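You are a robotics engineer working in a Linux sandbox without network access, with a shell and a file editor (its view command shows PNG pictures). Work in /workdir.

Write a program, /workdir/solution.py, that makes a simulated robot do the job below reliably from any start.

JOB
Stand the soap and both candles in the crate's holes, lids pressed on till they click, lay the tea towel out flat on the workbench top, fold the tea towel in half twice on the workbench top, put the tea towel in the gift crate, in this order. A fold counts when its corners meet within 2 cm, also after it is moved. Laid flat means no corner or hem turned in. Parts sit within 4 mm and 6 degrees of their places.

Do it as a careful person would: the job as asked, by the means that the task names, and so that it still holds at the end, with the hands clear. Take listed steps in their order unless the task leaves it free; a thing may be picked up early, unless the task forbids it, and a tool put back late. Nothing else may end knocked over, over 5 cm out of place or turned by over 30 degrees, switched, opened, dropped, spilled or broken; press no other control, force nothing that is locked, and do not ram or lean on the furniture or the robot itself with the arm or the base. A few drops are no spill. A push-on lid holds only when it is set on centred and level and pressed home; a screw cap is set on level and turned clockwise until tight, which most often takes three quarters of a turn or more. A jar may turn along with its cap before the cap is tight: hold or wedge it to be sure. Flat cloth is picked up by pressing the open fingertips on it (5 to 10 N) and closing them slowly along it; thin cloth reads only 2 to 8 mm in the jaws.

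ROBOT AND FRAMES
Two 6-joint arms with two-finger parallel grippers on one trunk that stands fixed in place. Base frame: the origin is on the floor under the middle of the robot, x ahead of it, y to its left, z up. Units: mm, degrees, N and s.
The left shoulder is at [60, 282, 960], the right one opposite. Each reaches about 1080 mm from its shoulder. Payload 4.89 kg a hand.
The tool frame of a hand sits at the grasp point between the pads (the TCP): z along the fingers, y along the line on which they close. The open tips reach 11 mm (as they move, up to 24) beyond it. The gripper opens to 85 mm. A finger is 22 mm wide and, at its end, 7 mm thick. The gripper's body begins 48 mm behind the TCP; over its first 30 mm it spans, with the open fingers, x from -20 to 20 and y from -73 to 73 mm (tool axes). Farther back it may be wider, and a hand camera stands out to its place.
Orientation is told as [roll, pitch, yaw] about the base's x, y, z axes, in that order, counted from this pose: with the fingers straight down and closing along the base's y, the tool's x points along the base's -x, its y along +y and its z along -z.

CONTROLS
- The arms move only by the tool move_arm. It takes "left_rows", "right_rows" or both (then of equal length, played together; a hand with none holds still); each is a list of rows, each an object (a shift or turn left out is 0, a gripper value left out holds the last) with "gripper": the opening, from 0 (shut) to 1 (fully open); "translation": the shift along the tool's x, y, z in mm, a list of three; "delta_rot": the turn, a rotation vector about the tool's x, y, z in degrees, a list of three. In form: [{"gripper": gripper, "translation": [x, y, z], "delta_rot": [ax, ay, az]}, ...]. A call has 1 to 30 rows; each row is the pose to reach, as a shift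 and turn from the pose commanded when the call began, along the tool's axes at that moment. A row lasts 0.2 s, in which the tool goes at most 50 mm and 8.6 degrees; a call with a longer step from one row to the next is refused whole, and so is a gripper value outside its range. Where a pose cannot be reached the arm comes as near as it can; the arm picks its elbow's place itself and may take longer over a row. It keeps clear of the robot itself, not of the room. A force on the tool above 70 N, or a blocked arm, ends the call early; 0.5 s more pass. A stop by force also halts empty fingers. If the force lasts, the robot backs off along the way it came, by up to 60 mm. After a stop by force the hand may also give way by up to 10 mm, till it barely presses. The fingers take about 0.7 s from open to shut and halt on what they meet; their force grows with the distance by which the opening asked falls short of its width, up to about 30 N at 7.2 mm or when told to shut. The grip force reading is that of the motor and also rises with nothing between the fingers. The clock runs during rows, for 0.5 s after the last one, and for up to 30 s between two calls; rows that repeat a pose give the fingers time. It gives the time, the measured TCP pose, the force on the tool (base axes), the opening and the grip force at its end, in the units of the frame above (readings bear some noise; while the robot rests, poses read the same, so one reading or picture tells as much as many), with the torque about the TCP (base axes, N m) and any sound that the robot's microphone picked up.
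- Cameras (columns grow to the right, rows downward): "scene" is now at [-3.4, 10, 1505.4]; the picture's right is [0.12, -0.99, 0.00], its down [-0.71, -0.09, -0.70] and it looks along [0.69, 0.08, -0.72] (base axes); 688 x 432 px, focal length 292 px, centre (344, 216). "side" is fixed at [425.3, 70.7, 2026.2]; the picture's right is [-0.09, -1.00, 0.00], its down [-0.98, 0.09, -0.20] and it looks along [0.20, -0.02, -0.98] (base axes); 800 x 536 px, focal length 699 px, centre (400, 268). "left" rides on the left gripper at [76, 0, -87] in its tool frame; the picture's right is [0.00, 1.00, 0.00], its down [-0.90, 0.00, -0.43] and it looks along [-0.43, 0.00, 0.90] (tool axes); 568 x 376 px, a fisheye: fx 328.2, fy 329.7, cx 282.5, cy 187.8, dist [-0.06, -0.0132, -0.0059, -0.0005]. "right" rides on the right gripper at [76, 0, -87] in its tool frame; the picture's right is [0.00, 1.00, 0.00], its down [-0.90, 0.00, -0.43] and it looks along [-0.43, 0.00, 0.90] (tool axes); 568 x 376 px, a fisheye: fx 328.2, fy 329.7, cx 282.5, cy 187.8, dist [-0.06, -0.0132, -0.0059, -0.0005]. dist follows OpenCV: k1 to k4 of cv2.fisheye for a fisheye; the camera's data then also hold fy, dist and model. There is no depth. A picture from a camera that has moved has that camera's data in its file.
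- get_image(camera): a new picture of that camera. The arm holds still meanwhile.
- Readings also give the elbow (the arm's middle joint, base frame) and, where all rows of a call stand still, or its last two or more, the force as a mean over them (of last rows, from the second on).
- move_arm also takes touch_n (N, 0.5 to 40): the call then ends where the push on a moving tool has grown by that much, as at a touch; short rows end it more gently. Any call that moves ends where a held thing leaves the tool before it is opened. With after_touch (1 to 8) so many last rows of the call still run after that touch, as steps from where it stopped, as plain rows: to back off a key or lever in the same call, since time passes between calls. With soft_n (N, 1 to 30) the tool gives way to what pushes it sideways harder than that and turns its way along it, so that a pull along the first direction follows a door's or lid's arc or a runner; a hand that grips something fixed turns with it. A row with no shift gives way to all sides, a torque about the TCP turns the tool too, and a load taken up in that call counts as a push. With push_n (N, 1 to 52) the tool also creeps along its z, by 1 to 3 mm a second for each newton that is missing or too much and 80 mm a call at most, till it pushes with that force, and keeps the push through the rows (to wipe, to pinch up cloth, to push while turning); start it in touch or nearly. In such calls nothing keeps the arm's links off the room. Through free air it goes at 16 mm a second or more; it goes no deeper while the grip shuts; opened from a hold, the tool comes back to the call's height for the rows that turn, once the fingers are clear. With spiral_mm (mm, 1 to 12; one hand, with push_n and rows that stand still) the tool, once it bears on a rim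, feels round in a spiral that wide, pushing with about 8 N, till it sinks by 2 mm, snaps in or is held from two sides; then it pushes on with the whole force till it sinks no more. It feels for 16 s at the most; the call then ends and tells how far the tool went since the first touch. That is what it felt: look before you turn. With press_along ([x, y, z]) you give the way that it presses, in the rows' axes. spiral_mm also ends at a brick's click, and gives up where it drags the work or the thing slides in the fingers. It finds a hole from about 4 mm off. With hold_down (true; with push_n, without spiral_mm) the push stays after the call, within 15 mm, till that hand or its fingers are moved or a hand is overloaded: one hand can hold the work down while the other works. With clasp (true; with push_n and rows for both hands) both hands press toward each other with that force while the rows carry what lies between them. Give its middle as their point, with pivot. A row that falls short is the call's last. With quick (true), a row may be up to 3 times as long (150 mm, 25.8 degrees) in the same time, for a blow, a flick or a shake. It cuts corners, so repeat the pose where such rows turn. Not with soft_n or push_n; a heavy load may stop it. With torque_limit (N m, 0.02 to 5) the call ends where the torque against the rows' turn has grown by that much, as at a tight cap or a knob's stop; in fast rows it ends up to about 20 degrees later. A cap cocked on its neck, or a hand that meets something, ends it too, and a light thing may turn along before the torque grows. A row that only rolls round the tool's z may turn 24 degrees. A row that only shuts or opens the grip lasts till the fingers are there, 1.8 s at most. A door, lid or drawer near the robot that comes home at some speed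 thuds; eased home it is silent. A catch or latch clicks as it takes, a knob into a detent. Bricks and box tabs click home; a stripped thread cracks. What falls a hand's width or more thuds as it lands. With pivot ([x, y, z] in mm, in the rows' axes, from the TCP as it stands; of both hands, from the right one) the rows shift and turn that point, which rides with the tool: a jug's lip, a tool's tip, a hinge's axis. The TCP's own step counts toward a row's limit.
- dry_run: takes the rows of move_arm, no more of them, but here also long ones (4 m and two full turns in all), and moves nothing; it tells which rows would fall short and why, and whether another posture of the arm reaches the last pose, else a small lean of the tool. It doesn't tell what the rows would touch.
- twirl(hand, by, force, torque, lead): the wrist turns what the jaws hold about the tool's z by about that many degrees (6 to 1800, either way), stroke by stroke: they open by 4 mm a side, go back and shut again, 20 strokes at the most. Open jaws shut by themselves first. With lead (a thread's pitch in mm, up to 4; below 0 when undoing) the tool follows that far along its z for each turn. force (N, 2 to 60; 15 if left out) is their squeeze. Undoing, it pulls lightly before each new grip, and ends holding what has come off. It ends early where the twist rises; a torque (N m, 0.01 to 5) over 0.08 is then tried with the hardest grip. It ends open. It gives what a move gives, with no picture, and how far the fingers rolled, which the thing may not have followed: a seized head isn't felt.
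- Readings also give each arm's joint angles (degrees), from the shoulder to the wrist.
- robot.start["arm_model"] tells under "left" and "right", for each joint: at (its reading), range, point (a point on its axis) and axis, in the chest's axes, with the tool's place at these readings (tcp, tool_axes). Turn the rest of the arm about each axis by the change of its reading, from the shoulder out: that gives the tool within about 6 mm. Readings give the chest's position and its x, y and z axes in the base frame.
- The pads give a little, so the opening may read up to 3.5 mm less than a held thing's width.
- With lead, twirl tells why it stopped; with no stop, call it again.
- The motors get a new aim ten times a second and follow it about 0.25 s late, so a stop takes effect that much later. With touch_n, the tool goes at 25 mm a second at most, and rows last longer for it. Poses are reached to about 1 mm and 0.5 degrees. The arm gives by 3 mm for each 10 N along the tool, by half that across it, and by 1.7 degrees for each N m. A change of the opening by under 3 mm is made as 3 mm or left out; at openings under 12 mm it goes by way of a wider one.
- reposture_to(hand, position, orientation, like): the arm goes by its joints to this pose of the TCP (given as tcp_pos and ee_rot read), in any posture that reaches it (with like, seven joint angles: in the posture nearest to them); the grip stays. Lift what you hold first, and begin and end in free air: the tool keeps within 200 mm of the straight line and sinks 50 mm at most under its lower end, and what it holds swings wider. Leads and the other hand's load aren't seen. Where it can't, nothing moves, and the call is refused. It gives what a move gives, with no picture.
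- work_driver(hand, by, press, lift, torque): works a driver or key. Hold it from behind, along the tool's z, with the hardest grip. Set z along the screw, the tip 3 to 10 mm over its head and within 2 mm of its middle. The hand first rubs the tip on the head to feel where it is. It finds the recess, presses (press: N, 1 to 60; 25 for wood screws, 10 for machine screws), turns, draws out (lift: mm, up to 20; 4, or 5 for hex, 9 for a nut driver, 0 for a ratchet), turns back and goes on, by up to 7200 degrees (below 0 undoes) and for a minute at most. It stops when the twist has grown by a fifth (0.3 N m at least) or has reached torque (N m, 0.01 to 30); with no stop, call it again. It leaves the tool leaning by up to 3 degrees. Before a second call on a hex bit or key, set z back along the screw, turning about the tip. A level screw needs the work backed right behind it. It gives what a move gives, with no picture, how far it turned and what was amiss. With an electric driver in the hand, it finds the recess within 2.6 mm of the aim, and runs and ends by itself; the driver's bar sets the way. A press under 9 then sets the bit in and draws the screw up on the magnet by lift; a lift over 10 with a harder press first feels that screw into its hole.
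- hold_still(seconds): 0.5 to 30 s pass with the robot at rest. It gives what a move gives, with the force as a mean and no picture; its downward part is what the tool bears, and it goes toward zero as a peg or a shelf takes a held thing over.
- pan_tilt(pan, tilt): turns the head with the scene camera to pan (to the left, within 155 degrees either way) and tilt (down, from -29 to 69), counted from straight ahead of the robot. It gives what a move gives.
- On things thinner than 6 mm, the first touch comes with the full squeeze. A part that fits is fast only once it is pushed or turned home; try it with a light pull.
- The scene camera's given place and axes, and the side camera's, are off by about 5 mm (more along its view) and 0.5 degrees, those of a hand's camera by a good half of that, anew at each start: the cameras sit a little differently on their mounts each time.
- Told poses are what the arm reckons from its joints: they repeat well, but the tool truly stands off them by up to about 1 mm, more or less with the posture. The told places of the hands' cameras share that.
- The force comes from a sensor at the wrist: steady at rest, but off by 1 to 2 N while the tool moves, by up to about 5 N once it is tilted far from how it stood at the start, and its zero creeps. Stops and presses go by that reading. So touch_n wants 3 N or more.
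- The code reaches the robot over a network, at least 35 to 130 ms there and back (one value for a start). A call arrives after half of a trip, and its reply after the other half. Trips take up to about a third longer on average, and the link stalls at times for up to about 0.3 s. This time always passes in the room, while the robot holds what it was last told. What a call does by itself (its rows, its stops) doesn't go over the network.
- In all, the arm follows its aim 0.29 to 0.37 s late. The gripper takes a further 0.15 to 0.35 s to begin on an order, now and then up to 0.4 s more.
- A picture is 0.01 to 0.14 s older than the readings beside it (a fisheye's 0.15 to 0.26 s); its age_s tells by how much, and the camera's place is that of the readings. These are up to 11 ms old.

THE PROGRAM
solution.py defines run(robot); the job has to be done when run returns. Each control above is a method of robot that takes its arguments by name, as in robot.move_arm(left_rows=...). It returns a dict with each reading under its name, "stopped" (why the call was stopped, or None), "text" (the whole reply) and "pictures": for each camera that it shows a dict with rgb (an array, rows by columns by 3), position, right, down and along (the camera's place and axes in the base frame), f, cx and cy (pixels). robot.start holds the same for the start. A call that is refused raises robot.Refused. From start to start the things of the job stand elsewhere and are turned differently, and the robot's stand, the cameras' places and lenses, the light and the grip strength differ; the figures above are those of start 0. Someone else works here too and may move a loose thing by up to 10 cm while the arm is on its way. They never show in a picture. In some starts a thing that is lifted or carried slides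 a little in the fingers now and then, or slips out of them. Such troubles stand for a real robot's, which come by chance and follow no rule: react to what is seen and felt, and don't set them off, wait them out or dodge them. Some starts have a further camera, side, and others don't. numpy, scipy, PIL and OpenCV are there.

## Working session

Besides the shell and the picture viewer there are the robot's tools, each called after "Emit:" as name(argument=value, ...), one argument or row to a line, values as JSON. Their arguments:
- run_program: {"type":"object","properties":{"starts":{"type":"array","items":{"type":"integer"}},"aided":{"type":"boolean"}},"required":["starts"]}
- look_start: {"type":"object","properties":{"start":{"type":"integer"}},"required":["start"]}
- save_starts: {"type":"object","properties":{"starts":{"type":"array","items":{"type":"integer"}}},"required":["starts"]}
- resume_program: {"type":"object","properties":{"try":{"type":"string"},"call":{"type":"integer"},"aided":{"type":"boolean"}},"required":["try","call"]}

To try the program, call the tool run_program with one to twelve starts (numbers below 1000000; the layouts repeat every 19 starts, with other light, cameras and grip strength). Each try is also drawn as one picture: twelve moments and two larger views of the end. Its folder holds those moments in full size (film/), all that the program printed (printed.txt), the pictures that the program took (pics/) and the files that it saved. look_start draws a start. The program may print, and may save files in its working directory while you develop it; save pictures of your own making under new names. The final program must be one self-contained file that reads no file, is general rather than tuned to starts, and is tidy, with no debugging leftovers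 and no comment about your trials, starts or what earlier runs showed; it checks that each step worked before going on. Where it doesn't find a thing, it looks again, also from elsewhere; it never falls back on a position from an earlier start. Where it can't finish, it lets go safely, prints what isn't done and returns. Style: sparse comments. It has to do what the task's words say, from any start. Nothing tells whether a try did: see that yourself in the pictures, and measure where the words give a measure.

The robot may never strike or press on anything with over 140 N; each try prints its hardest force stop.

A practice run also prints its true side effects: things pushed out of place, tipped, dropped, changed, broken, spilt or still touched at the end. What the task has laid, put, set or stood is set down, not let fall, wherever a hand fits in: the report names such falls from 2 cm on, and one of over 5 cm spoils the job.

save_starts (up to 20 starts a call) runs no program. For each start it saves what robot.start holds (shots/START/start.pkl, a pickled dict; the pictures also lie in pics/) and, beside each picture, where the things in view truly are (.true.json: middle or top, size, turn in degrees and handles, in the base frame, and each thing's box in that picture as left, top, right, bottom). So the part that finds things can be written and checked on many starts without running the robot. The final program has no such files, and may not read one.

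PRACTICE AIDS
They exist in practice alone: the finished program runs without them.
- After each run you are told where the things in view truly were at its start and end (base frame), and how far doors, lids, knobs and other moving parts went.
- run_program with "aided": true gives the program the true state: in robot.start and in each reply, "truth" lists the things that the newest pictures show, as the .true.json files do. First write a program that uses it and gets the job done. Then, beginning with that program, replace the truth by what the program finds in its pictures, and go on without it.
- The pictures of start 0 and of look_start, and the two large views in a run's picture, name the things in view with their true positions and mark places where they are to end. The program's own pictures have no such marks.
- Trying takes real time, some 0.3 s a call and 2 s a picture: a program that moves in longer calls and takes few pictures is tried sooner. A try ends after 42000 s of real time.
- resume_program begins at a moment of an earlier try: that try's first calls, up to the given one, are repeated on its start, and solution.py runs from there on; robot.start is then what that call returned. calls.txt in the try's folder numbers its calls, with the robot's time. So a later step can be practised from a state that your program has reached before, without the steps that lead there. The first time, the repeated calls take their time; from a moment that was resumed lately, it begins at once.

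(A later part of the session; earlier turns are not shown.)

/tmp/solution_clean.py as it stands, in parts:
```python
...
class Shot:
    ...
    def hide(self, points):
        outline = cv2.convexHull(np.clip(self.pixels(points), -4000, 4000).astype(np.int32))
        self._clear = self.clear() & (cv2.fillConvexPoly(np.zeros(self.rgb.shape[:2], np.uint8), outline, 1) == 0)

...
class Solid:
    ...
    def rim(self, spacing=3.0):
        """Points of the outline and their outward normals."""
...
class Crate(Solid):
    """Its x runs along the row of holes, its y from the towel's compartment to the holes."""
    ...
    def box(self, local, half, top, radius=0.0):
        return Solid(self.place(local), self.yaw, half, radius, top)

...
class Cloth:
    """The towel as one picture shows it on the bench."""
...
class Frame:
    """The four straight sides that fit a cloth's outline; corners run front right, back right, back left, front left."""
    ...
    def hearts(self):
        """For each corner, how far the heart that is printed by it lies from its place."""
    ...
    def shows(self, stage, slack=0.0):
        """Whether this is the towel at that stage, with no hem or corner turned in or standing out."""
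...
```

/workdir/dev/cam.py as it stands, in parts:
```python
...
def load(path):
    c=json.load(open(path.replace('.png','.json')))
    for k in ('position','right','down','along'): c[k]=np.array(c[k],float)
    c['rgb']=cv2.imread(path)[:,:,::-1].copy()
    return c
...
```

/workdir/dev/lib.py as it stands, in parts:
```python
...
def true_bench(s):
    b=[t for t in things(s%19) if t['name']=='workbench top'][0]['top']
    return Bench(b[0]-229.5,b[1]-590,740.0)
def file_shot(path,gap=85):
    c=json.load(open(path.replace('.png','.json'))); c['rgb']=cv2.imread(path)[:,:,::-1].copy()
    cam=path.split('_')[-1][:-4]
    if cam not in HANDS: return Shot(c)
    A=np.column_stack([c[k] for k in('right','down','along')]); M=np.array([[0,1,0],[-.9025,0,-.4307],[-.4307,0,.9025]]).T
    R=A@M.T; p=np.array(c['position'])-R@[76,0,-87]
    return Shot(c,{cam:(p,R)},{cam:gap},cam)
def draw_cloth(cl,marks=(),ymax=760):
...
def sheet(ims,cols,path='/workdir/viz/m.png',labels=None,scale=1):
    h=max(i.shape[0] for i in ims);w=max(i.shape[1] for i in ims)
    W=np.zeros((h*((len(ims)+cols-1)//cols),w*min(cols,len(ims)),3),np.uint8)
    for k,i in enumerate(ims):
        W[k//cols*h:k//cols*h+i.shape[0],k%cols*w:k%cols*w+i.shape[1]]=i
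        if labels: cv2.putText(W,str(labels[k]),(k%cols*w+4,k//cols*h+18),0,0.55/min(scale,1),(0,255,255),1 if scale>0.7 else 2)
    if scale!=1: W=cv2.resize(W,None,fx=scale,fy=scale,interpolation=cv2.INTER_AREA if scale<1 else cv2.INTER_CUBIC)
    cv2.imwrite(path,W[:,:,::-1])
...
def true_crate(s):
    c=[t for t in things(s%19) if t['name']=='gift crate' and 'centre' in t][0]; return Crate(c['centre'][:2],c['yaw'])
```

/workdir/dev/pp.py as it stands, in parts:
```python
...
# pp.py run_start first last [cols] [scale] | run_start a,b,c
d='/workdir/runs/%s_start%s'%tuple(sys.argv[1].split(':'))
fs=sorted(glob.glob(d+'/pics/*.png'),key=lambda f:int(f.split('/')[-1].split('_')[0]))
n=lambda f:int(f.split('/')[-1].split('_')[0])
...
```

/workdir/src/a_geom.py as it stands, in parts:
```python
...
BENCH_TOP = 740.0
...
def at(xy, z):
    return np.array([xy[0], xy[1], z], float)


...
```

View /workdir/viz/m.png

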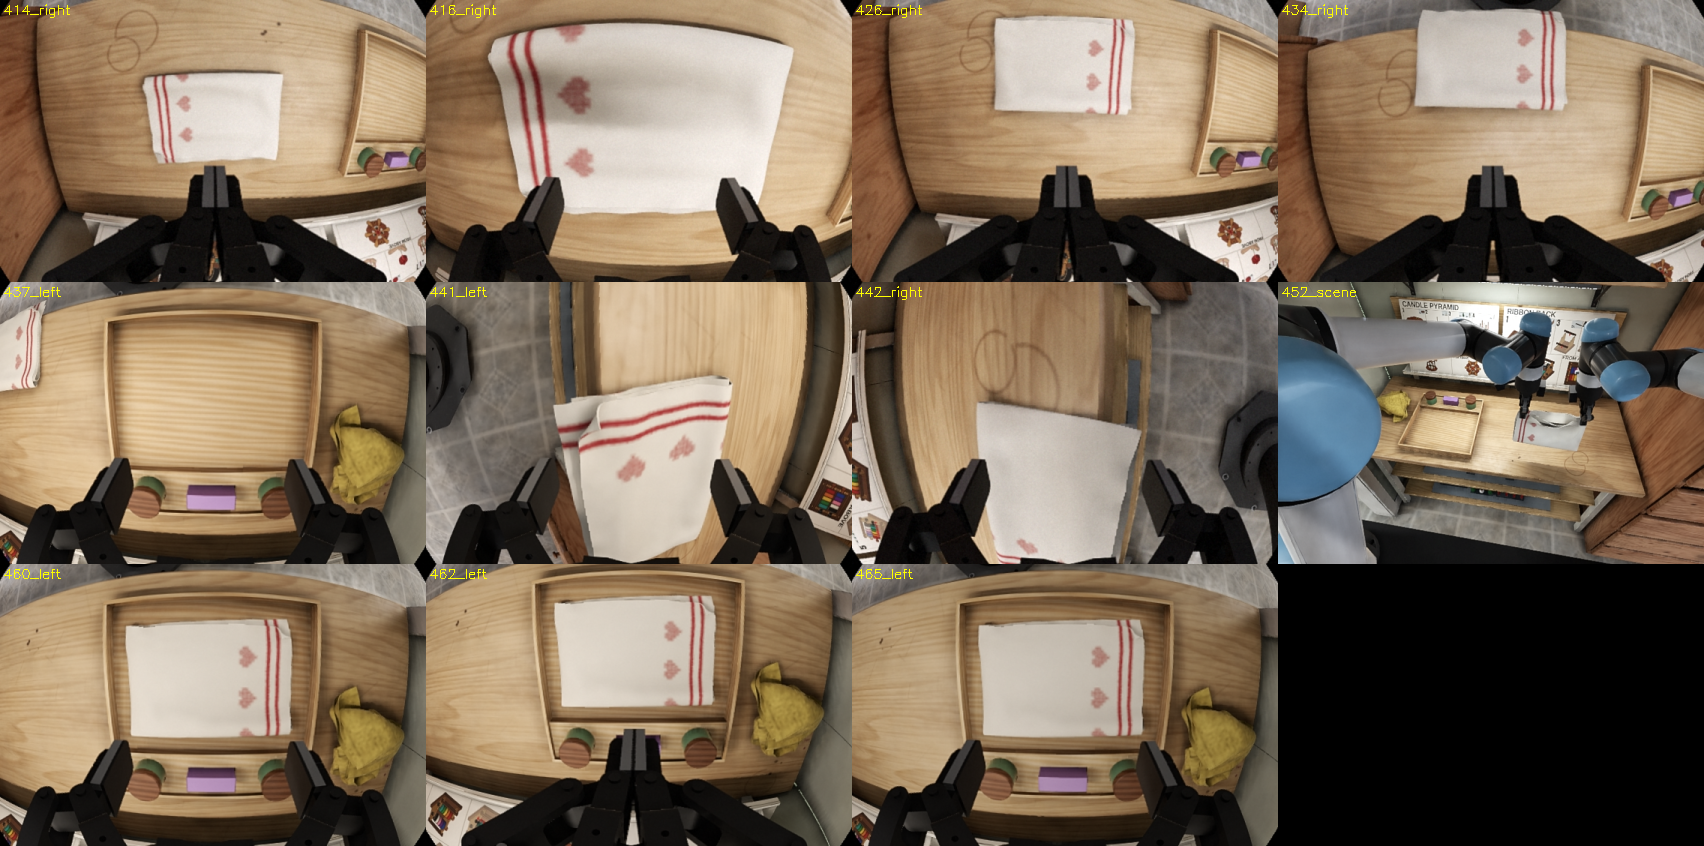

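View /workdir/viz/m2.png

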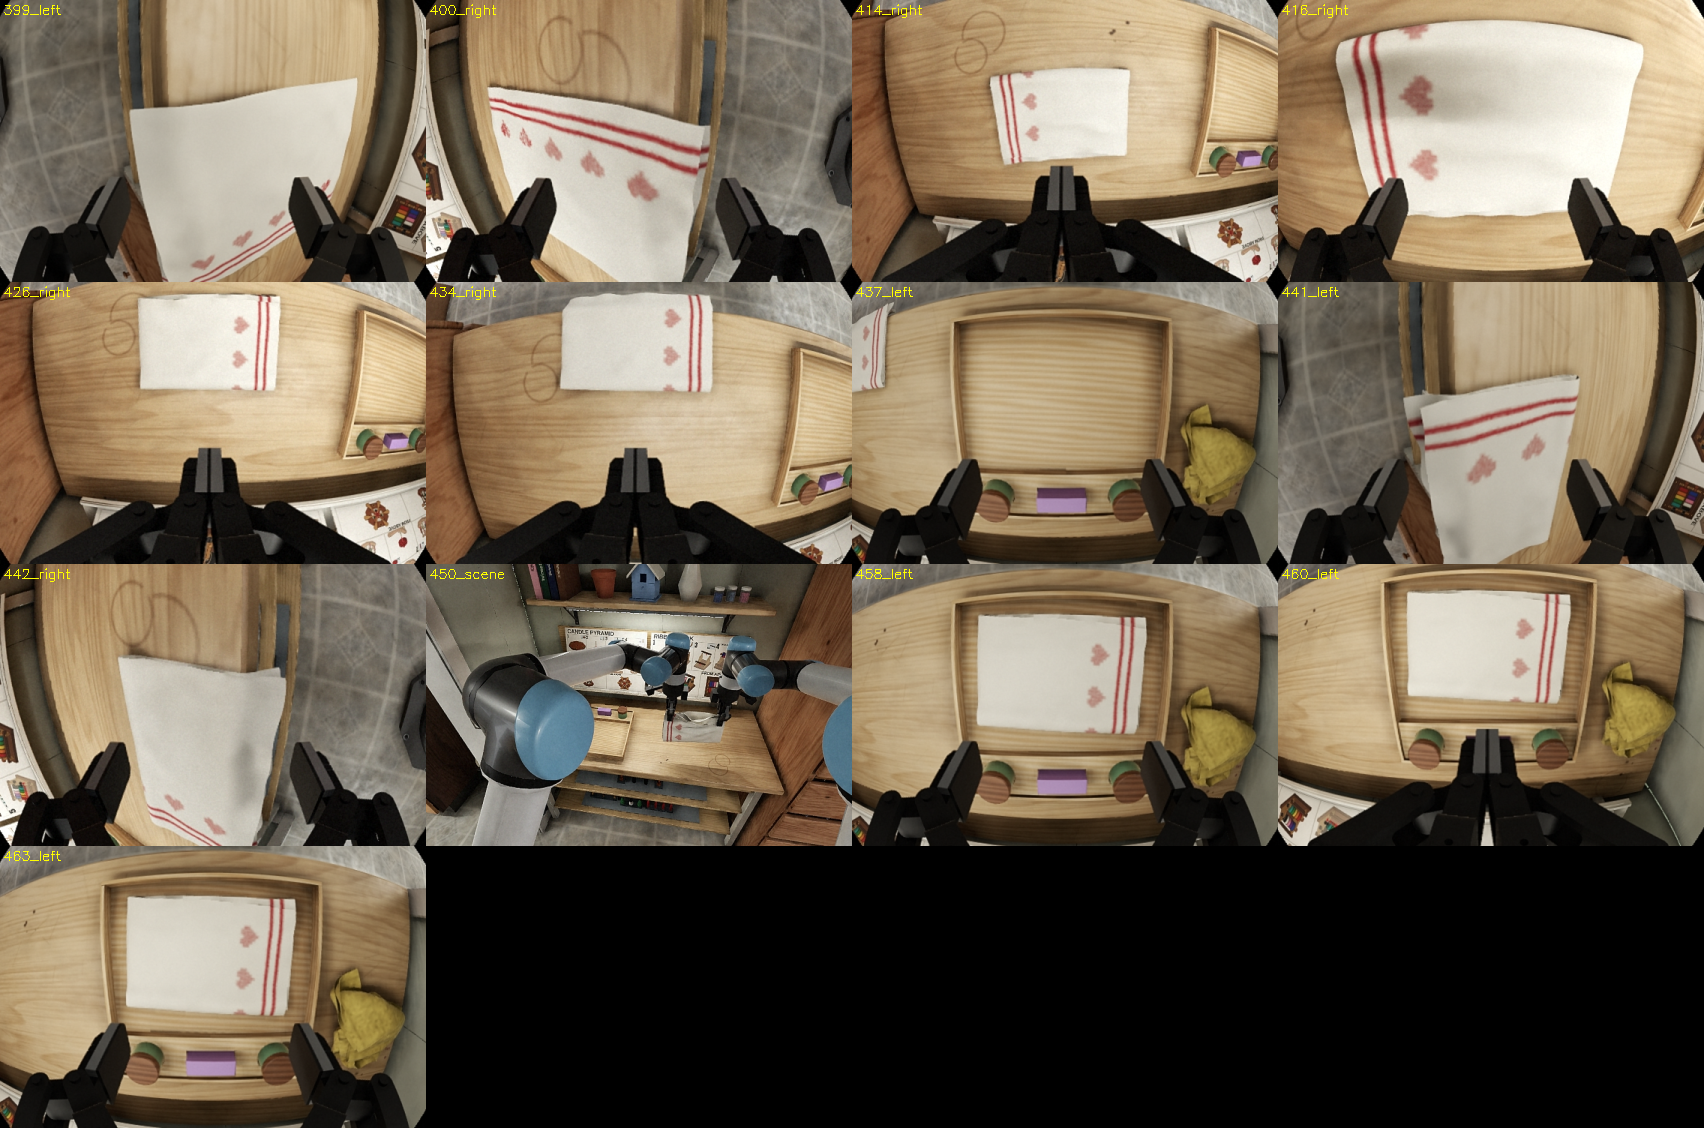

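```bash
cd /workdir; cat > dev/sv.py <<'E'
from lib import *
# survey pictures of a clean run
r,s=sys.argv[1].split(':'); d='/workdir/runs/%s_start%s'%(r,s); B=true_bench(int(s))
n=lambda f:int(f.split('/')[-1].split('_')[0])
ims=[];lab=[]
for f in sorted(glob.glob(d+'/pics/*.png'),key=n):
    c=json.load(open(f.replace('.png','.json')))
    if n(f)<60: continue
    if 'right' in f and c['position'][2]>1130 and c['along'][2]<-0.9:
        ims.append(cv2.resize(cv2.imread(f)[:290,40:528,::-1],None,fx=.38,fy=.38,interpolation=cv2.INTER_AREA)); lab.append(n(f))
    if 'scene' in f:
        ims.append(cv2.resize(cv2.imread(f)[60:330,190:640,::-1],(185,110),interpolation=cv2.INTER_AREA)); lab.append(n(f))
print(len(ims)); sheet(ims,10,path=sys.argv[2],labels=lab)
E
export PYTHONPATH=dev:$PYTHONPATH; python3 dev/sv.py 073:146 viz/m.png & python3 dev/sv.py 073:147 viz/m2.png & python3 dev/sv.py 073:140 viz/m3.png; wait
```

```text
64
82
103
```

View /workdir/viz/m.png

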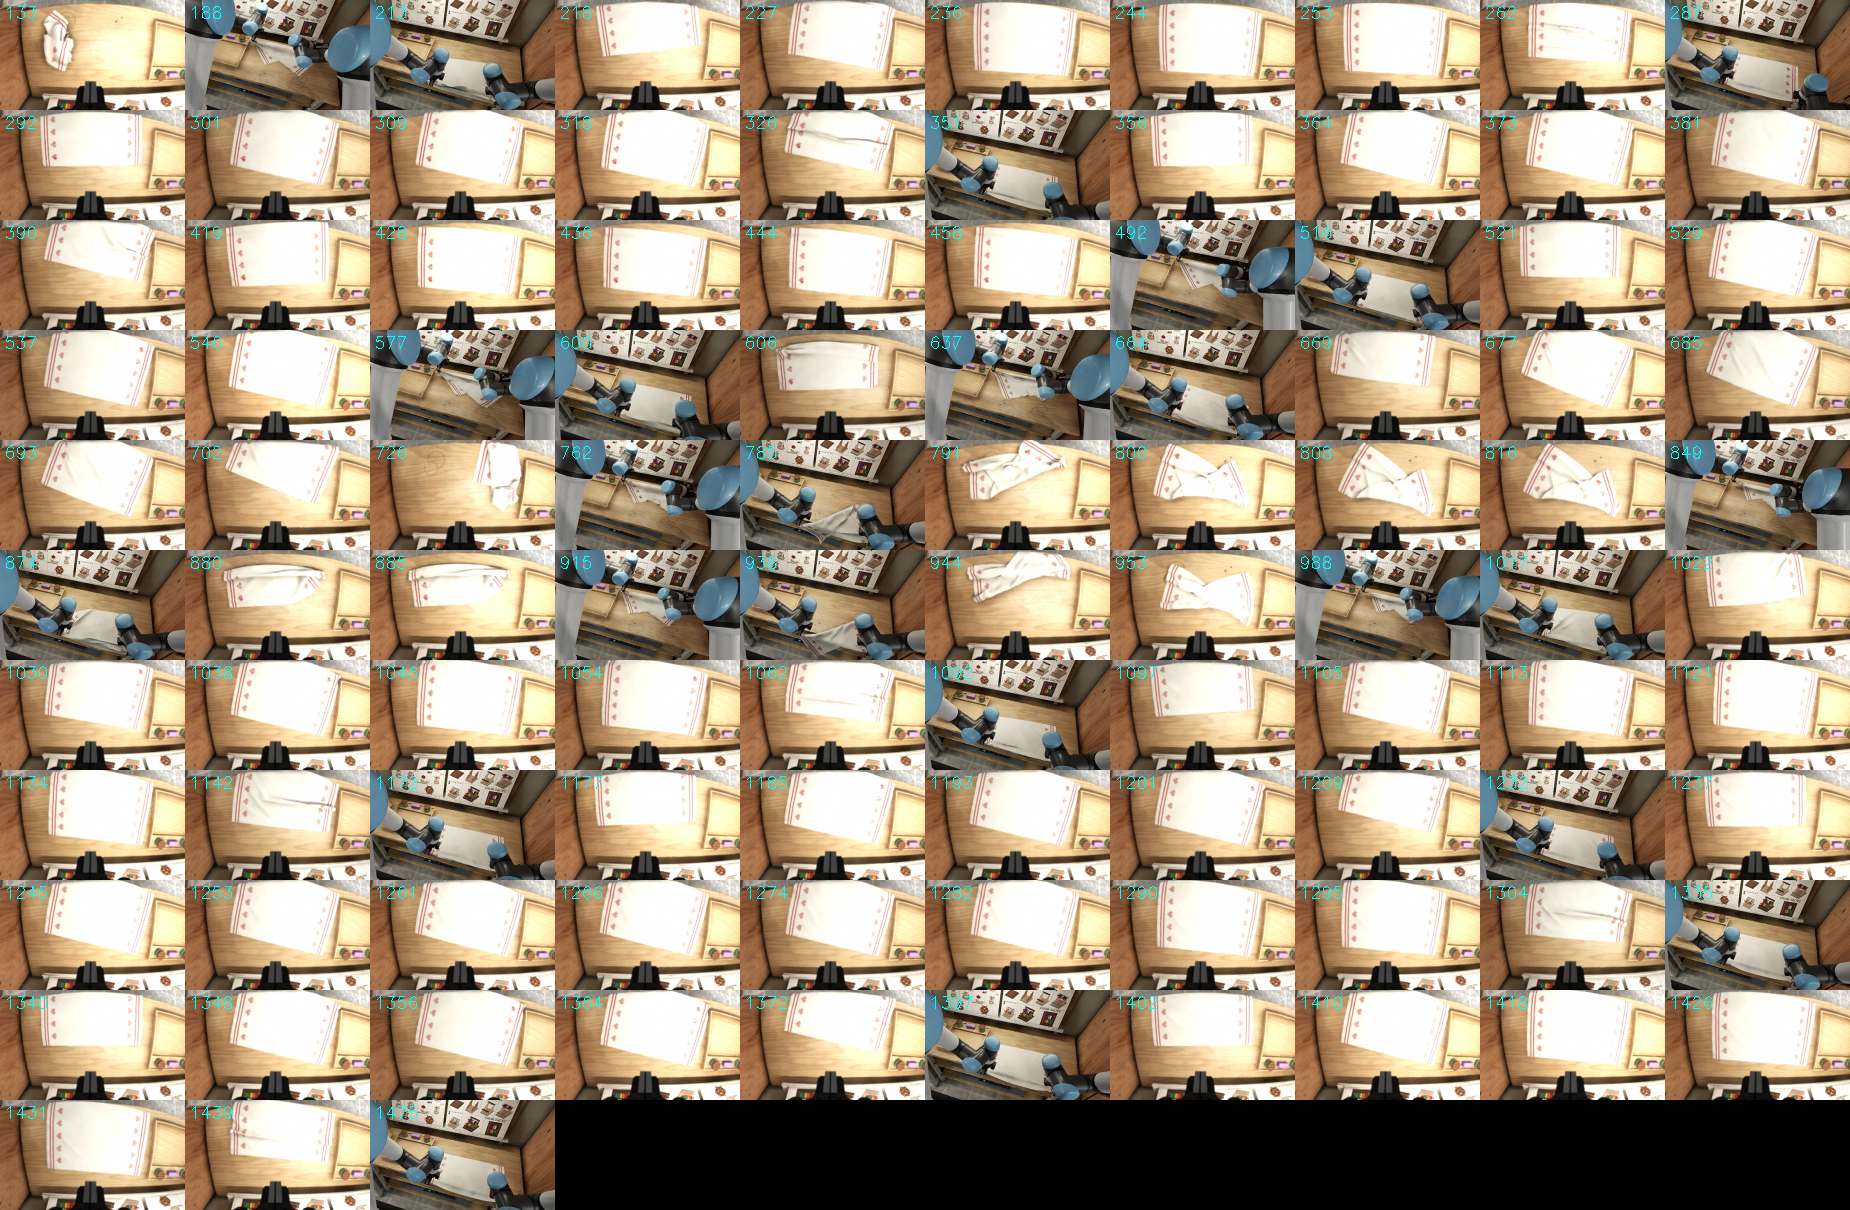

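View /workdir/viz/m2.png

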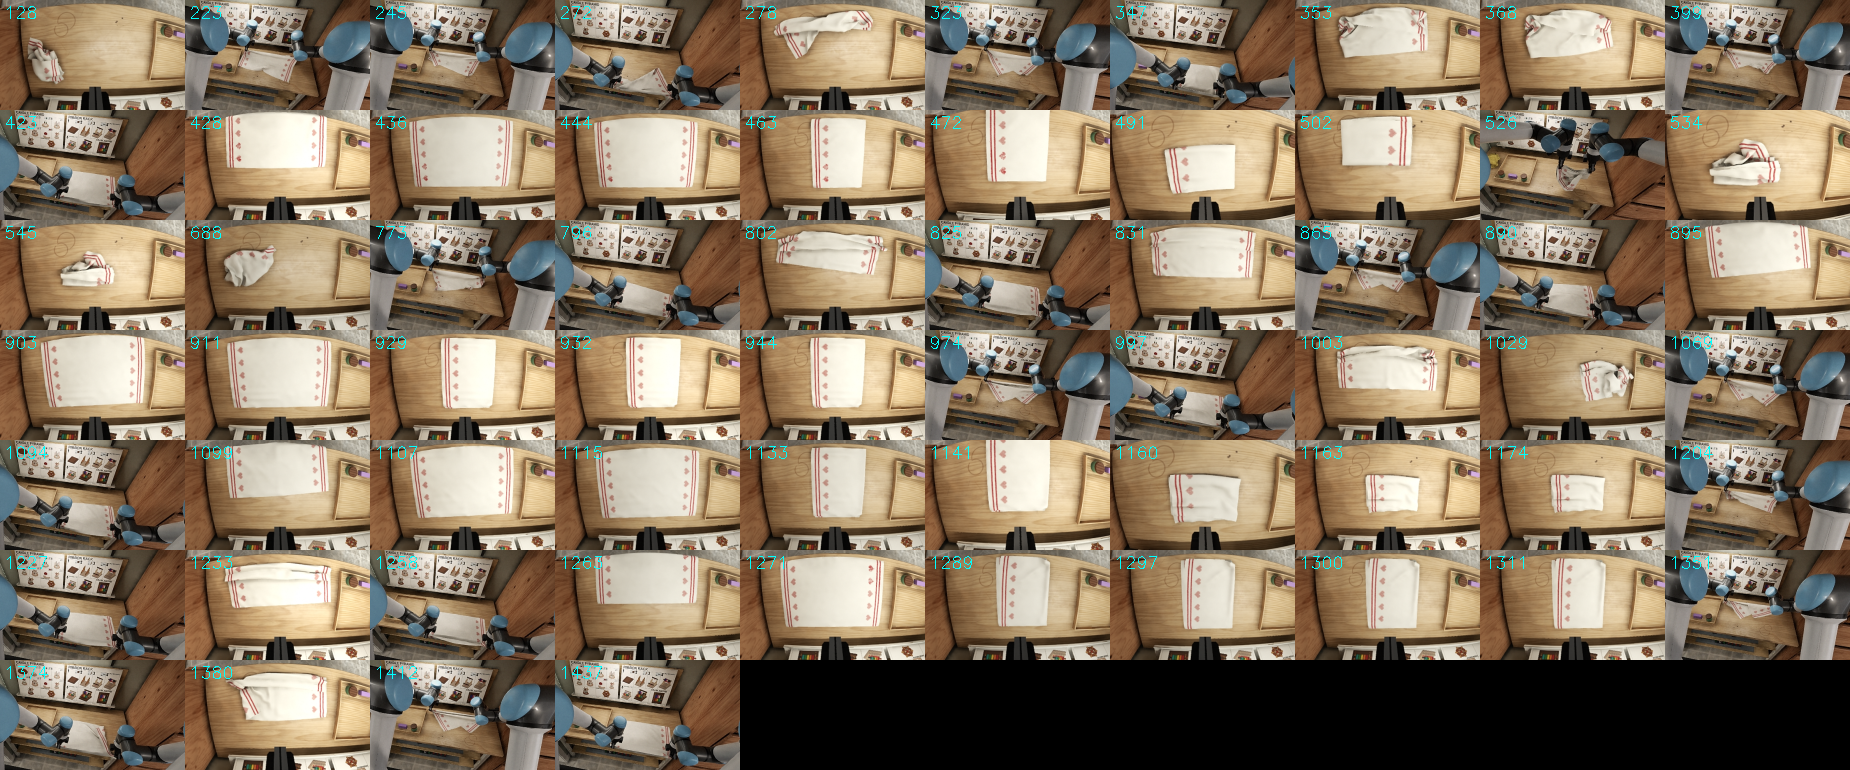

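View /workdir/viz/m3.png

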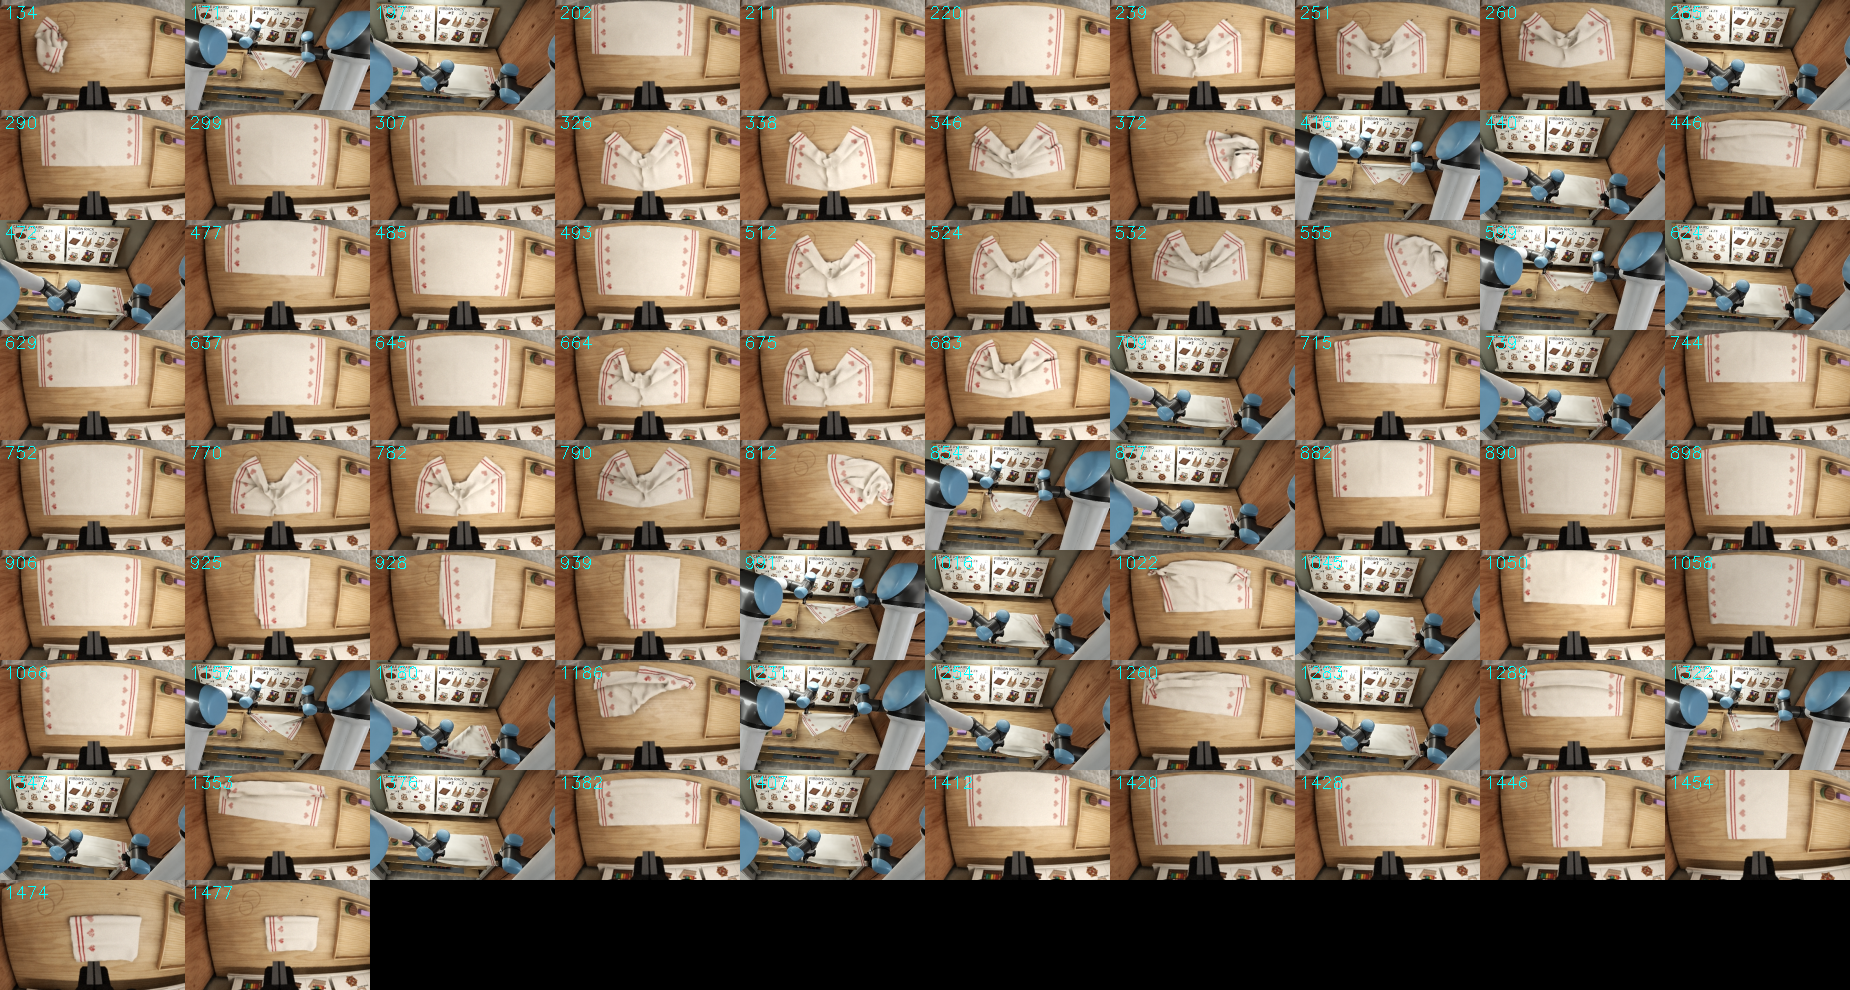

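```bash
cd /workdir; export PYTHONPATH=dev:$PYTHONPATH; grep -n get_image runs/073_start140/calls.txt | head -1; ls runs/073_start140/pics | sort -n | head -4; sed -n 166,192p runs/073_start140/calls.txt | tr '\n' ';'; cat > dev/fv.py <<'E'
from lib import *
ims=[];lab=[]
for a in sys.argv[1:]:
    r,s,c=a.split(':'); f=glob.glob('/workdir/runs/%s_start%s/pics/%s_*.png'%(r,s,c))[0]; sh=file_shot(f,0); B=true_bench(int(s))
    cr=true_crate(int(s)); 
    if cr.rim()[0][:,1].min()>B.right+620: sh.hide([at(xy, z) for xy in cr.box((0, 0), (160, 160), 0).rim(40)[0] for z in (BENCH_TOP, Crate.RIM + 5)])
    cl=Cloth(sh,B); ims.append(draw_cloth(cl,ymax=680)[40:]); lab.append(a)
    if cl.found:
        F=Frame(cl); print(a,F.sides.round(),'k%.0f s%.0f'%(F.skew,F.stray),F.blunt.round(),F.hearts().round(),[F.shows(k) for k in range(3)])
sheet(ims,3,labels=lab,scale=0.85)
E
python3 dev/fv.py 073:146:227 073:146:236 073:146:244 073:146:436 073:146:1046 073:146:1426 073:147:929 073:147:1160 073:147:1297; cat src/b_motion.py
```

```text
1:1 0.1 s get_image
000_left.json
000_left.png
000_right.json
000_right.png
166 360.2 s move_arm;167 364.3 s move_arm;168 364.4 s get_image;169 368.2 s move_arm;170 369.7 s move_arm;171 371.3 s move_arm;172 376.0 s move_arm;173 377.3 s move_arm;174 380.8 s move_arm;175 385.0 s move_arm;176 385.1 s get_image;177 389.2 s move_arm;178 390.7 s move_arm;179 392.4 s move_arm;180 393.9 s move_arm;181 395.1 s move_arm;182 398.6 s move_arm;183 402.2 s move_arm;184 402.2 s get_image;185 404.2 s move_arm;186 406.3 s move_arm;187 410.6 s move_arm;188 410.7 s get_image;189 410.9 s get_image;190 412.3 s move_arm;191 414.0 s move_arm;192 422.6 s move_arm;073:146:227 [284. 476. 302. 462.] k4 s4 [71.  2.  2.  4.] [ 2. 19. 25. inf] [np.False_, np.False_, np.False_]
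073:146:236 [325. 476. 324. 476.] k2 s3 [29.  2.  2.  2.] [ 2.  4.  7. inf] [False, np.False_, np.False_]
073:146:244 [322. 476. 325. 473.] k3 s3 [23.  2.  2.  3.] [ 2.  8. inf inf] [False, np.False_, np.False_]
073:146:436 [289. 476. 294. 472.] k2 s5 [5. 7. 5. 0.] [ 4. 18. inf inf] [np.False_, np.False_, np.False_]
073:146:1046 [324. 476. 322. 475.] k6 s5 [52.  4.  4.  4.] [ 1.  2.  7. inf] [False, np.False_, np.False_]
073:146:1426 [322. 474. 324. 477.] k3 s2 [35.  3.  2.  3.] [ 2.  3.  7. inf] [False, np.False_, np.False_]
073:147:929 [332. 241. 327. 241.] k1 s8 [ 4.  9. 11.  0.] [ 2.  6. inf inf] [False, np.True_, np.False_]
073:147:1160 [181. 244. 156. 243.] k2 s9 [8. 9. 1. 2.] [10. 15. inf inf] [False, np.False_, np.False_]
073:147:1297 [335. 239. 327. 237.] k3 s10 [ 7.  6.  1. 14.] [ 4. 28. inf inf] [False, np.False_, np.False_]
# ---------------------------------------------------------------- arms

def arm_posture(hand, p, r):
    """For one or many poses: spheres that cover the arm, elbow up; the wrist's roll; whether it gets there."""
    s = SIDE[hand]
    x, y, z = np.moveaxis(r, -1, 0)
    wrist = p - 242.0 * z
    base = np.array([60.0, 420.0 * s, 960.0]) + 0 * wrist
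    d = wrist - base
    rho = np.hypot(d[..., :1], d[..., 1:2])
    phi = np.arctan2(d[..., 1:2], d[..., :1]) + s * np.arcsin(134.5 / np.maximum(rho, 135))
    ahead = np.concatenate([np.cos(phi), np.sin(phi), 0 * phi], -1)
    out = s * np.cross(UP, ahead)
    link = s * np.cross(z, out)
    size = np.linalg.norm(link, axis=-1, keepdims=True)
    link = link / np.maximum(size, 1e-6)
    knuckle = wrist - 100.0 * link
    run, rise = ((knuckle - base) * ahead).sum(-1, keepdims=True), (knuckle - base)[..., 2:]
    c = (run ** 2 + rise ** 2 - 425.0 ** 2 - 392.2 ** 2) / (2 * 425.0 * 392.2)
    lift = np.arctan2(rise, run) + np.arctan2(392.2 * np.sqrt(np.maximum(1 - c ** 2, 0)), 425.0 + 392.2 * c)
    elbow = base + 425.0 * (np.cos(lift) * ahead + np.sin(lift) * UP)
    spin = np.degrees(np.arctan2((np.cross(x, link) * z).sum(-1), -(link * x).sum(-1)))
    links = [(base - 138 * out, elbow - 138 * out, 62, 9), (elbow - 158 * out, elbow - 7 * out, 65, 4),
             (elbow - 7 * out, knuckle + 127 * out, 45, 14), (knuckle + 148 * out, knuckle, 53, 6),
             (knuckle - 15 * link, wrist, 48, 5), (wrist - 15 * z, p - 130 * z, 46, 5),
             (p - 92 * z - 40 * y, p - 92 * z + 40 * y, 32, 5), (p - 62 * z - 52 * y, p - 62 * z + 52 * y, 21, 8),
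             (p - 108 * z + 40 * x, p - 100 * z + 84 * x, 25, 4)]
    centres = np.concatenate([np.linspace(a, b, n, axis=-2) for a, b, _, n in links], -2)
    radii = np.concatenate([np.full(n, float(radius)) for _, _, radius, n in links])
    reached = ((rho > 170) & (size > 0.25) & (c > -0.9) & (c < 0.95))[..., 0] & (abs(spin) < 168)
    return centres, radii, spin, reached


def apart(centres, radii, others):
    """Least distance between two arms, from the middle of the forearms on."""
    centres, radii, others = centres[..., 19:, :], radii[19:], others[19:]
    squares = ((centres ** 2).sum(-1)[..., None] + (others ** 2).sum(-1) - 2 * centres @ others.T).clip(0)
    return (np.sqrt(squares) - radii[:, None] - radii).min((-1, -2)) - 15


class Bench:
    """The workbench and the furniture around it, as boxes along the base's axes."""

    DEPTH, WIDTH = 459.0, 1180.0

    def __init__(self, front, right, top):
        self.front, self.right, self.top = front, right, top
        self.back, self.left = front + self.DEPTH, right + self.WIDTH
        self.ledge = front + 368
        f, r, l, z = front, right, self.left, top
        self.boxes = np.array([
            [f - 8, r - 10, z - 40, f + 600, l + 10, z],
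            [f - 54, r - 900, 0, f + 600, r - 25, 2200],
            [f - 85, r - 900, 0, f, r - 150, 2200],
            [f - 50, l + 12, 0, f + 600, l + 130, 2400],
            [f + 368, r + 125, z, f + 600, l - 125, z + 115],
            [f + 390, r, z, f + 600, l, z + 230],
            [f + 420, r, z, f + 600, l, 2400],
            [f + 288, r + 80, z + 505, f + 600, l - 80, z + 900]])
        self.loose = []

    def gap(self, centres, radii):
        squares = np.inf
        for box in self.boxes:
            outside = np.maximum(np.maximum(box[:3] - centres, centres - box[3:]), 0)
            squares = np.minimum(squares, np.einsum("...i,...i", outside, outside))
        gaps = np.sqrt(squares)
        low = centres[..., 2] < self.top + 180
        for solid in self.loose if low.any() else ():
            gaps[low] = np.minimum(gaps[low], solid.gap(centres[low]))
        return (gaps - radii).min(-1)


class Arms:
    """Moves the hands to poses in the base frame and keeps the arms off the furniture."""

    def __init__(self, robot):
        self.robot = robot
        self.state = robot.start
        self.bench = None
        self.mounts = {}
        self.clicks = 0

    def call(self, name, **arguments):
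        try:
            self.state = getattr(self.robot, name)(**arguments)
        except self.robot.Refused as refusal:
            raise Trouble(f"{name} was refused: {refusal}") from refusal
        self.clicks += any(sound in str(self.state.get("heard")) for sound in ("snap", "click"))
        return self.state

    def has_time(self):
        return self.state["t"] < TIME_LIMIT

    def pos(self, hand):
        return np.array(self.state[hand + "_tcp_pos"], float)

    def rot(self, hand):
        return Rotation.from_euler("xyz", self.state[hand + "_ee_rot"], degrees=True).as_matrix() @ FINGERS_DOWN

    def pose(self, hand):
        return self.pos(hand), self.rot(hand)

    def gap(self, hand):
        return float(self.state[hand + "_finger_gap"])

    def force(self, hand):
        return np.array(self.state[hand + "_wrist_force"], float)

    def room(self, hand, p, r, other=None):
        """For one or many poses: the arm's distance from the furniture, and from the other arm at its pose."""
        centres, radii, _, reached = arm_posture(hand, p, r)
        least = self.bench.gap(centres, radii)
        if other is not None:
            least = np.minimum(least, apart(centres, radii, arm_posture(OTHER[hand], *other[:2])[0]))
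        return np.where(reached, least, -1000.0)

    def clearance(self, poses):
        return min(float(self.room(hand, np.asarray(p, float), r, poses.get(OTHER[hand], self.pose(OTHER[hand]))))
                   for hand, (p, r, *_) in poses.items())

    def plan(self, waypoints, step=45.0, swing=8.0, start=None):
        """Rows of poses through waypoints, each a dict of hand: (position, rotation[, gap])."""
        hands = {hand for w in waypoints for hand in w}
        now = {hand: (start[hand][:2] if start and hand in start else self.pose(hand)) for hand in hands}
        rows = []
        for w in waypoints:
            legs = {}
            for hand in hands:
                p0, r0 = now[hand]
                p1, r1, *gap = w.get(hand, now[hand])
                legs[hand] = (p0, np.asarray(p1, float), r0, *self.swing_and_spin(hand, p0, r0, p1, r1), gap)
                now[hand] = (np.asarray(p1, float), r1)
            n = max(max(dist(p0, p1) / step, math.hypot(np.linalg.norm(lean), spin) / swing)
                    for p0, p1, _, lean, spin, _ in legs.values())
            n = max(1, math.ceil(n))
            for f in np.arange(1, n + 1) / n:
                rows.append({hand: (p0 + f * (p1 - p0),
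                                    Rotation.from_rotvec(f * lean, degrees=True).as_matrix() @ r0
                                    @ turned(UP, f * spin), *gap)
                             for hand, (p0, p1, r0, lean, spin, gap) in legs.items()})
        return rows

    @staticmethod
    def swing_and_spin(hand, p0, r0, p1, r1):
        """Splits a turn into a lean of the fingers and a roll that stays in the wrist's range."""
        axis = np.cross(r0[:, 2], r1[:, 2])
        lean = unit(axis) * math.degrees(math.atan2(np.linalg.norm(axis), r0[:, 2] @ r1[:, 2]))
        rest = (Rotation.from_rotvec(lean, degrees=True).as_matrix() @ r0).T @ r1
        spin = math.degrees(math.atan2(rest[1, 0], rest[0, 0]))
        needed = arm_posture(hand, np.asarray(p1, float), r1)[2] - arm_posture(hand, p0, r0)[2]
        return lean, spin + 360 * round((needed - spin) / 360)

    def bend(self, rows, free_end=False):
        """Leans and turns the hands about their fingertips, as little as keeps the arms clear; None if nothing does."""
        start = {hand: self.pose(hand) for hand in rows[0]}
        rows = [dict(row) for row in (start, *rows) for _ in range(2)]
        for hand in sorted(start, reverse=True):
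            others = [self.pose(OTHER[hand]) if len(start) == 1 else row["right"] if hand == "left" else None
                      for row in rows]
            least = min(11.0, self.clearance({hand: start[hand]}) - 1)
            if not free_end:
                least = min(least, max(self.room(hand, *rows[-1][hand][:2], others[-1]) - 1, 0.0))
            for beam in (100, 900):
                path = self.lean_along(hand, [row[hand] for row in rows], others, least, beam, free_end)
                if path:
                    break
            else:
                return None
            for row, pose in zip(rows, path):
                row[hand] = (*pose, *row[hand][2:])
        return [row for last, row in zip([start, *rows], rows)
                if any(dist(last[hand][0], row[hand][0]) + angle_between(last[hand][1], row[hand][1]) > 0.1
                       for hand in row)] or rows[-1:]

    def lean_along(self, hand, poses, others, least, beam, free_end):
        """The cheapest walk over a lattice of leans and turns, a step at the most from pose to pose."""
        shape, spacing = (15, 15, 7), np.array([8.0, 8.0, 15.0])
        cells = np.indices(shape).reshape(3, -1).T - np.array(shape) // 2
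        turns = (Rotation.from_rotvec(cells * spacing * [1, 1, 0], degrees=True)
                 * Rotation.from_rotvec(cells * spacing * [0, 0, 1], degrees=True)).as_matrix()
        effort = np.linalg.norm(cells * spacing, axis=1)
        change = 14.0 * abs(np.indices((3, 3, 3)) - 1).sum(0)

        def leaned(pose, k):
            r = turns[k] @ pose[1]
            return pose[0] + GRIP * (pose[1][:, 2] - r[..., 2]), r

        totals = [np.where(effort == 0, 0.0, 1e9)]
        for pose, other in zip(poses, others):
            cost = effort + ndimage.grey_erosion(totals[-1].reshape(shape), structure=-change, mode="nearest").ravel()
            tried = np.argsort(cost)[:min(beam, (cost < 1e9).sum())]
            room = self.room(hand, *leaned(pose, tried), other)
            if not (room >= least).any():
                return None
            totals.append(np.full(len(cells), 1e9))
            totals[-1][tried] = np.where(room >= least, cost[tried] + 3 * (25 - room.clip(0, 25)), 1e9)
        k = np.argmin(totals[-1] if free_end else effort)
        if totals[-1][k] >= 1e9:
            return None
        path = []
        for pose, total in zip(poses[::-1], totals[-2::-1]):
            path.append(leaned(pose, k))
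            steps = abs(cells - cells[k])
            k = np.argmin(np.where(steps.max(1) <= 1, total + 14.0 * steps.sum(1), np.inf))
        return path[::-1]

    def play(self, rows, **options):
        """Plays rows of poses; returns why they were stopped, if they were."""
        for first in range(0, len(rows), 30):
            arguments = {}
            for hand in rows[0]:
                p0, r0 = self.pose(hand)
                arguments[hand + "_rows"] = []
                for row in rows[first:first + 30]:
                    p, r, *gap = row[hand]
                    entry = {"translation": (r0.T @ (p - p0)).tolist(),
                             "delta_rot": Rotation.from_matrix(r0.T @ r).as_rotvec(degrees=True).tolist()}
                    if gap:
                        entry["gripper"] = min(1.0, gap[0] / FULL_GAP)
                    arguments[hand + "_rows"].append(entry)
            stopped = self.call("move_arm", **arguments, **options)["stopped"]
            if stopped:
                return stopped
            last = rows[first:first + 30][-1]
            if "push_n" not in options and any(dist(self.pos(hand), pose[0]) > 15 for hand, pose in last.items()):
                LOG("SHORT", [(self.pos(hand) - pose[0]).round().tolist() for hand, pose in last.items()], self.state["text"][-300:].replace("\n", " "))
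                return "the arm fell short"
        return None

    def is_clear(self, rows, margin):
        ends = [self.clearance(poses) for poses in ({hand: self.pose(hand) for hand in rows[0]}, rows[-1])]
        least = min(margin, ends[0] - 1, max(ends[1] - 1, 0.0))
        return all(self.clearance(row) >= least for row in rows)

    def move(self, *waypoints, step=45.0, swing=8.0, settle=0, **options):
        rows = self.plan(waypoints, step, swing)
        if not self.is_clear(rows, 2.0):
            raise Trouble("the way is not clear")
        return self.play(rows + rows[-1:] * settle, **options)

    def route(self, goal, step=45.0):
        """Rows through free air to the poses, if need be by way of the open space over the bench's front."""
        bench = self.bench
        detours = [[]]
        for back, height, upright in ((130, 200, False), (130, 260, True), (20, 300, True), (-90, 330, True)):
            legs = []
            for poses in ({hand: self.pose(hand) for hand in goal}, goal):
                legs.append({hand: ([min(p[0], bench.front + back), max(p[1], bench.right + 130) if upright else p[1],
                                     max(p[2], bench.top + height)], stood_up(r) if upright else r)
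                             for hand, (p, r, *_) in poses.items()})
            detours += [legs[:1], legs[1:], legs]
        for margin in (16.0, 9.0):
            for detour in detours:
                rows = self.plan([*detour, goal], step)
                if self.is_clear(rows, margin):
                    return rows
        for detour in detours[0], detours[3]:
            rows = self.bend(self.plan([*detour, goal], step)) if self.clearance(goal) > 0 else None
            if rows is not None:
                return self.plan(rows, step)
        return None

    def travel(self, goal, step=45.0, settle=0):
        rows = self.route(goal, step)
        if rows is None:
            raise Trouble("no clear way was found")
        stopped = self.play(rows + rows[-1:] * settle)
        if stopped:
            raise Trouble(stopped)

    def lower(self, hand, by, touch, step=4.0, **options):
        """Straight down, till the hand meets something; tells whether it did."""
        p, r = self.pose(hand)
        return self.play(self.plan([{hand: (p - by * UP, r)}], step), touch_n=touch, **options) is not None

    def press(self, hand, force, rows=6, **options):
        self.call("move_arm", **{hand + "_rows": [{}] * rows}, push_n=force,
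                  press_along=(self.rot(hand).T @ -UP).tolist(), **options)

    def rise(self, hand, by, step=30.0):
        """Up, and toward the robot where the ledge is in the way."""
        p, r = self.pose(hand)
        for back in (0.0, 0.3, 0.7):
            rows = self.plan([{hand: (p + [-back * by, 0, by], r)}], step)
            if self.is_clear(rows, 2.0) and self.clearance(rows[-1]) > 0:
                return self.play(rows)
        return self.play(self.plan([{hand: (p - by * r[:, 2], r)}], step))

    def fingers(self, gaps, **options):
        """Plays finger openings, a list for each hand, with the hands where they are."""
        return self.call("move_arm", **{hand + "_rows": [{"gripper": min(1.0, float(g) / FULL_GAP)} for g in gs]
                                        for hand, gs in gaps.items()}, **options)["stopped"]

    def shot(self, camera):
        data = self.robot.get_image(camera=camera)["pictures"][camera]
        return Shot(data, {hand: self.pose(hand) for hand in HANDS}, {hand: self.gap(hand) for hand in HANDS},
                    camera if camera in HANDS else None, self.mounts.get(camera))

    def look(self, hand, target, away, yaw=0.0, spread=45, gap=FULL_GAP, side=UP):
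        """A picture of a point from that far away, from as nearly that side as the room allows."""
        sight = turned([0, 1, 0], 13 if gap < 40 else 0) @ CAMERA_AXIS
        turns = [(tool(yaw + dy, pitch, roll), abs(dy)) for dy in range(-spread, spread + 1, 15)
                 for pitch in (-22, -11, -2, 8, 18, 28) for roll in (0, -12, 12, -24, 24, -36, 36)]
        turns.sort(key=lambda turn: math.degrees(math.acos(-0.999 * unit(side) @ turn[0] @ sight)) + 0.3 * turn[1])
        for r, _ in turns:
            p = np.asarray(target, float) - r @ (CAMERA_AT + away * sight)
            if self.clearance({hand: (p, r)}) > 16 and self.route({hand: (p, r)}) is not None:
                self.travel({hand: (p, r, gap)}, settle=3 if abs(gap - self.gap(hand)) < 5 else 5)
                return self.shot(hand)
        return None
```

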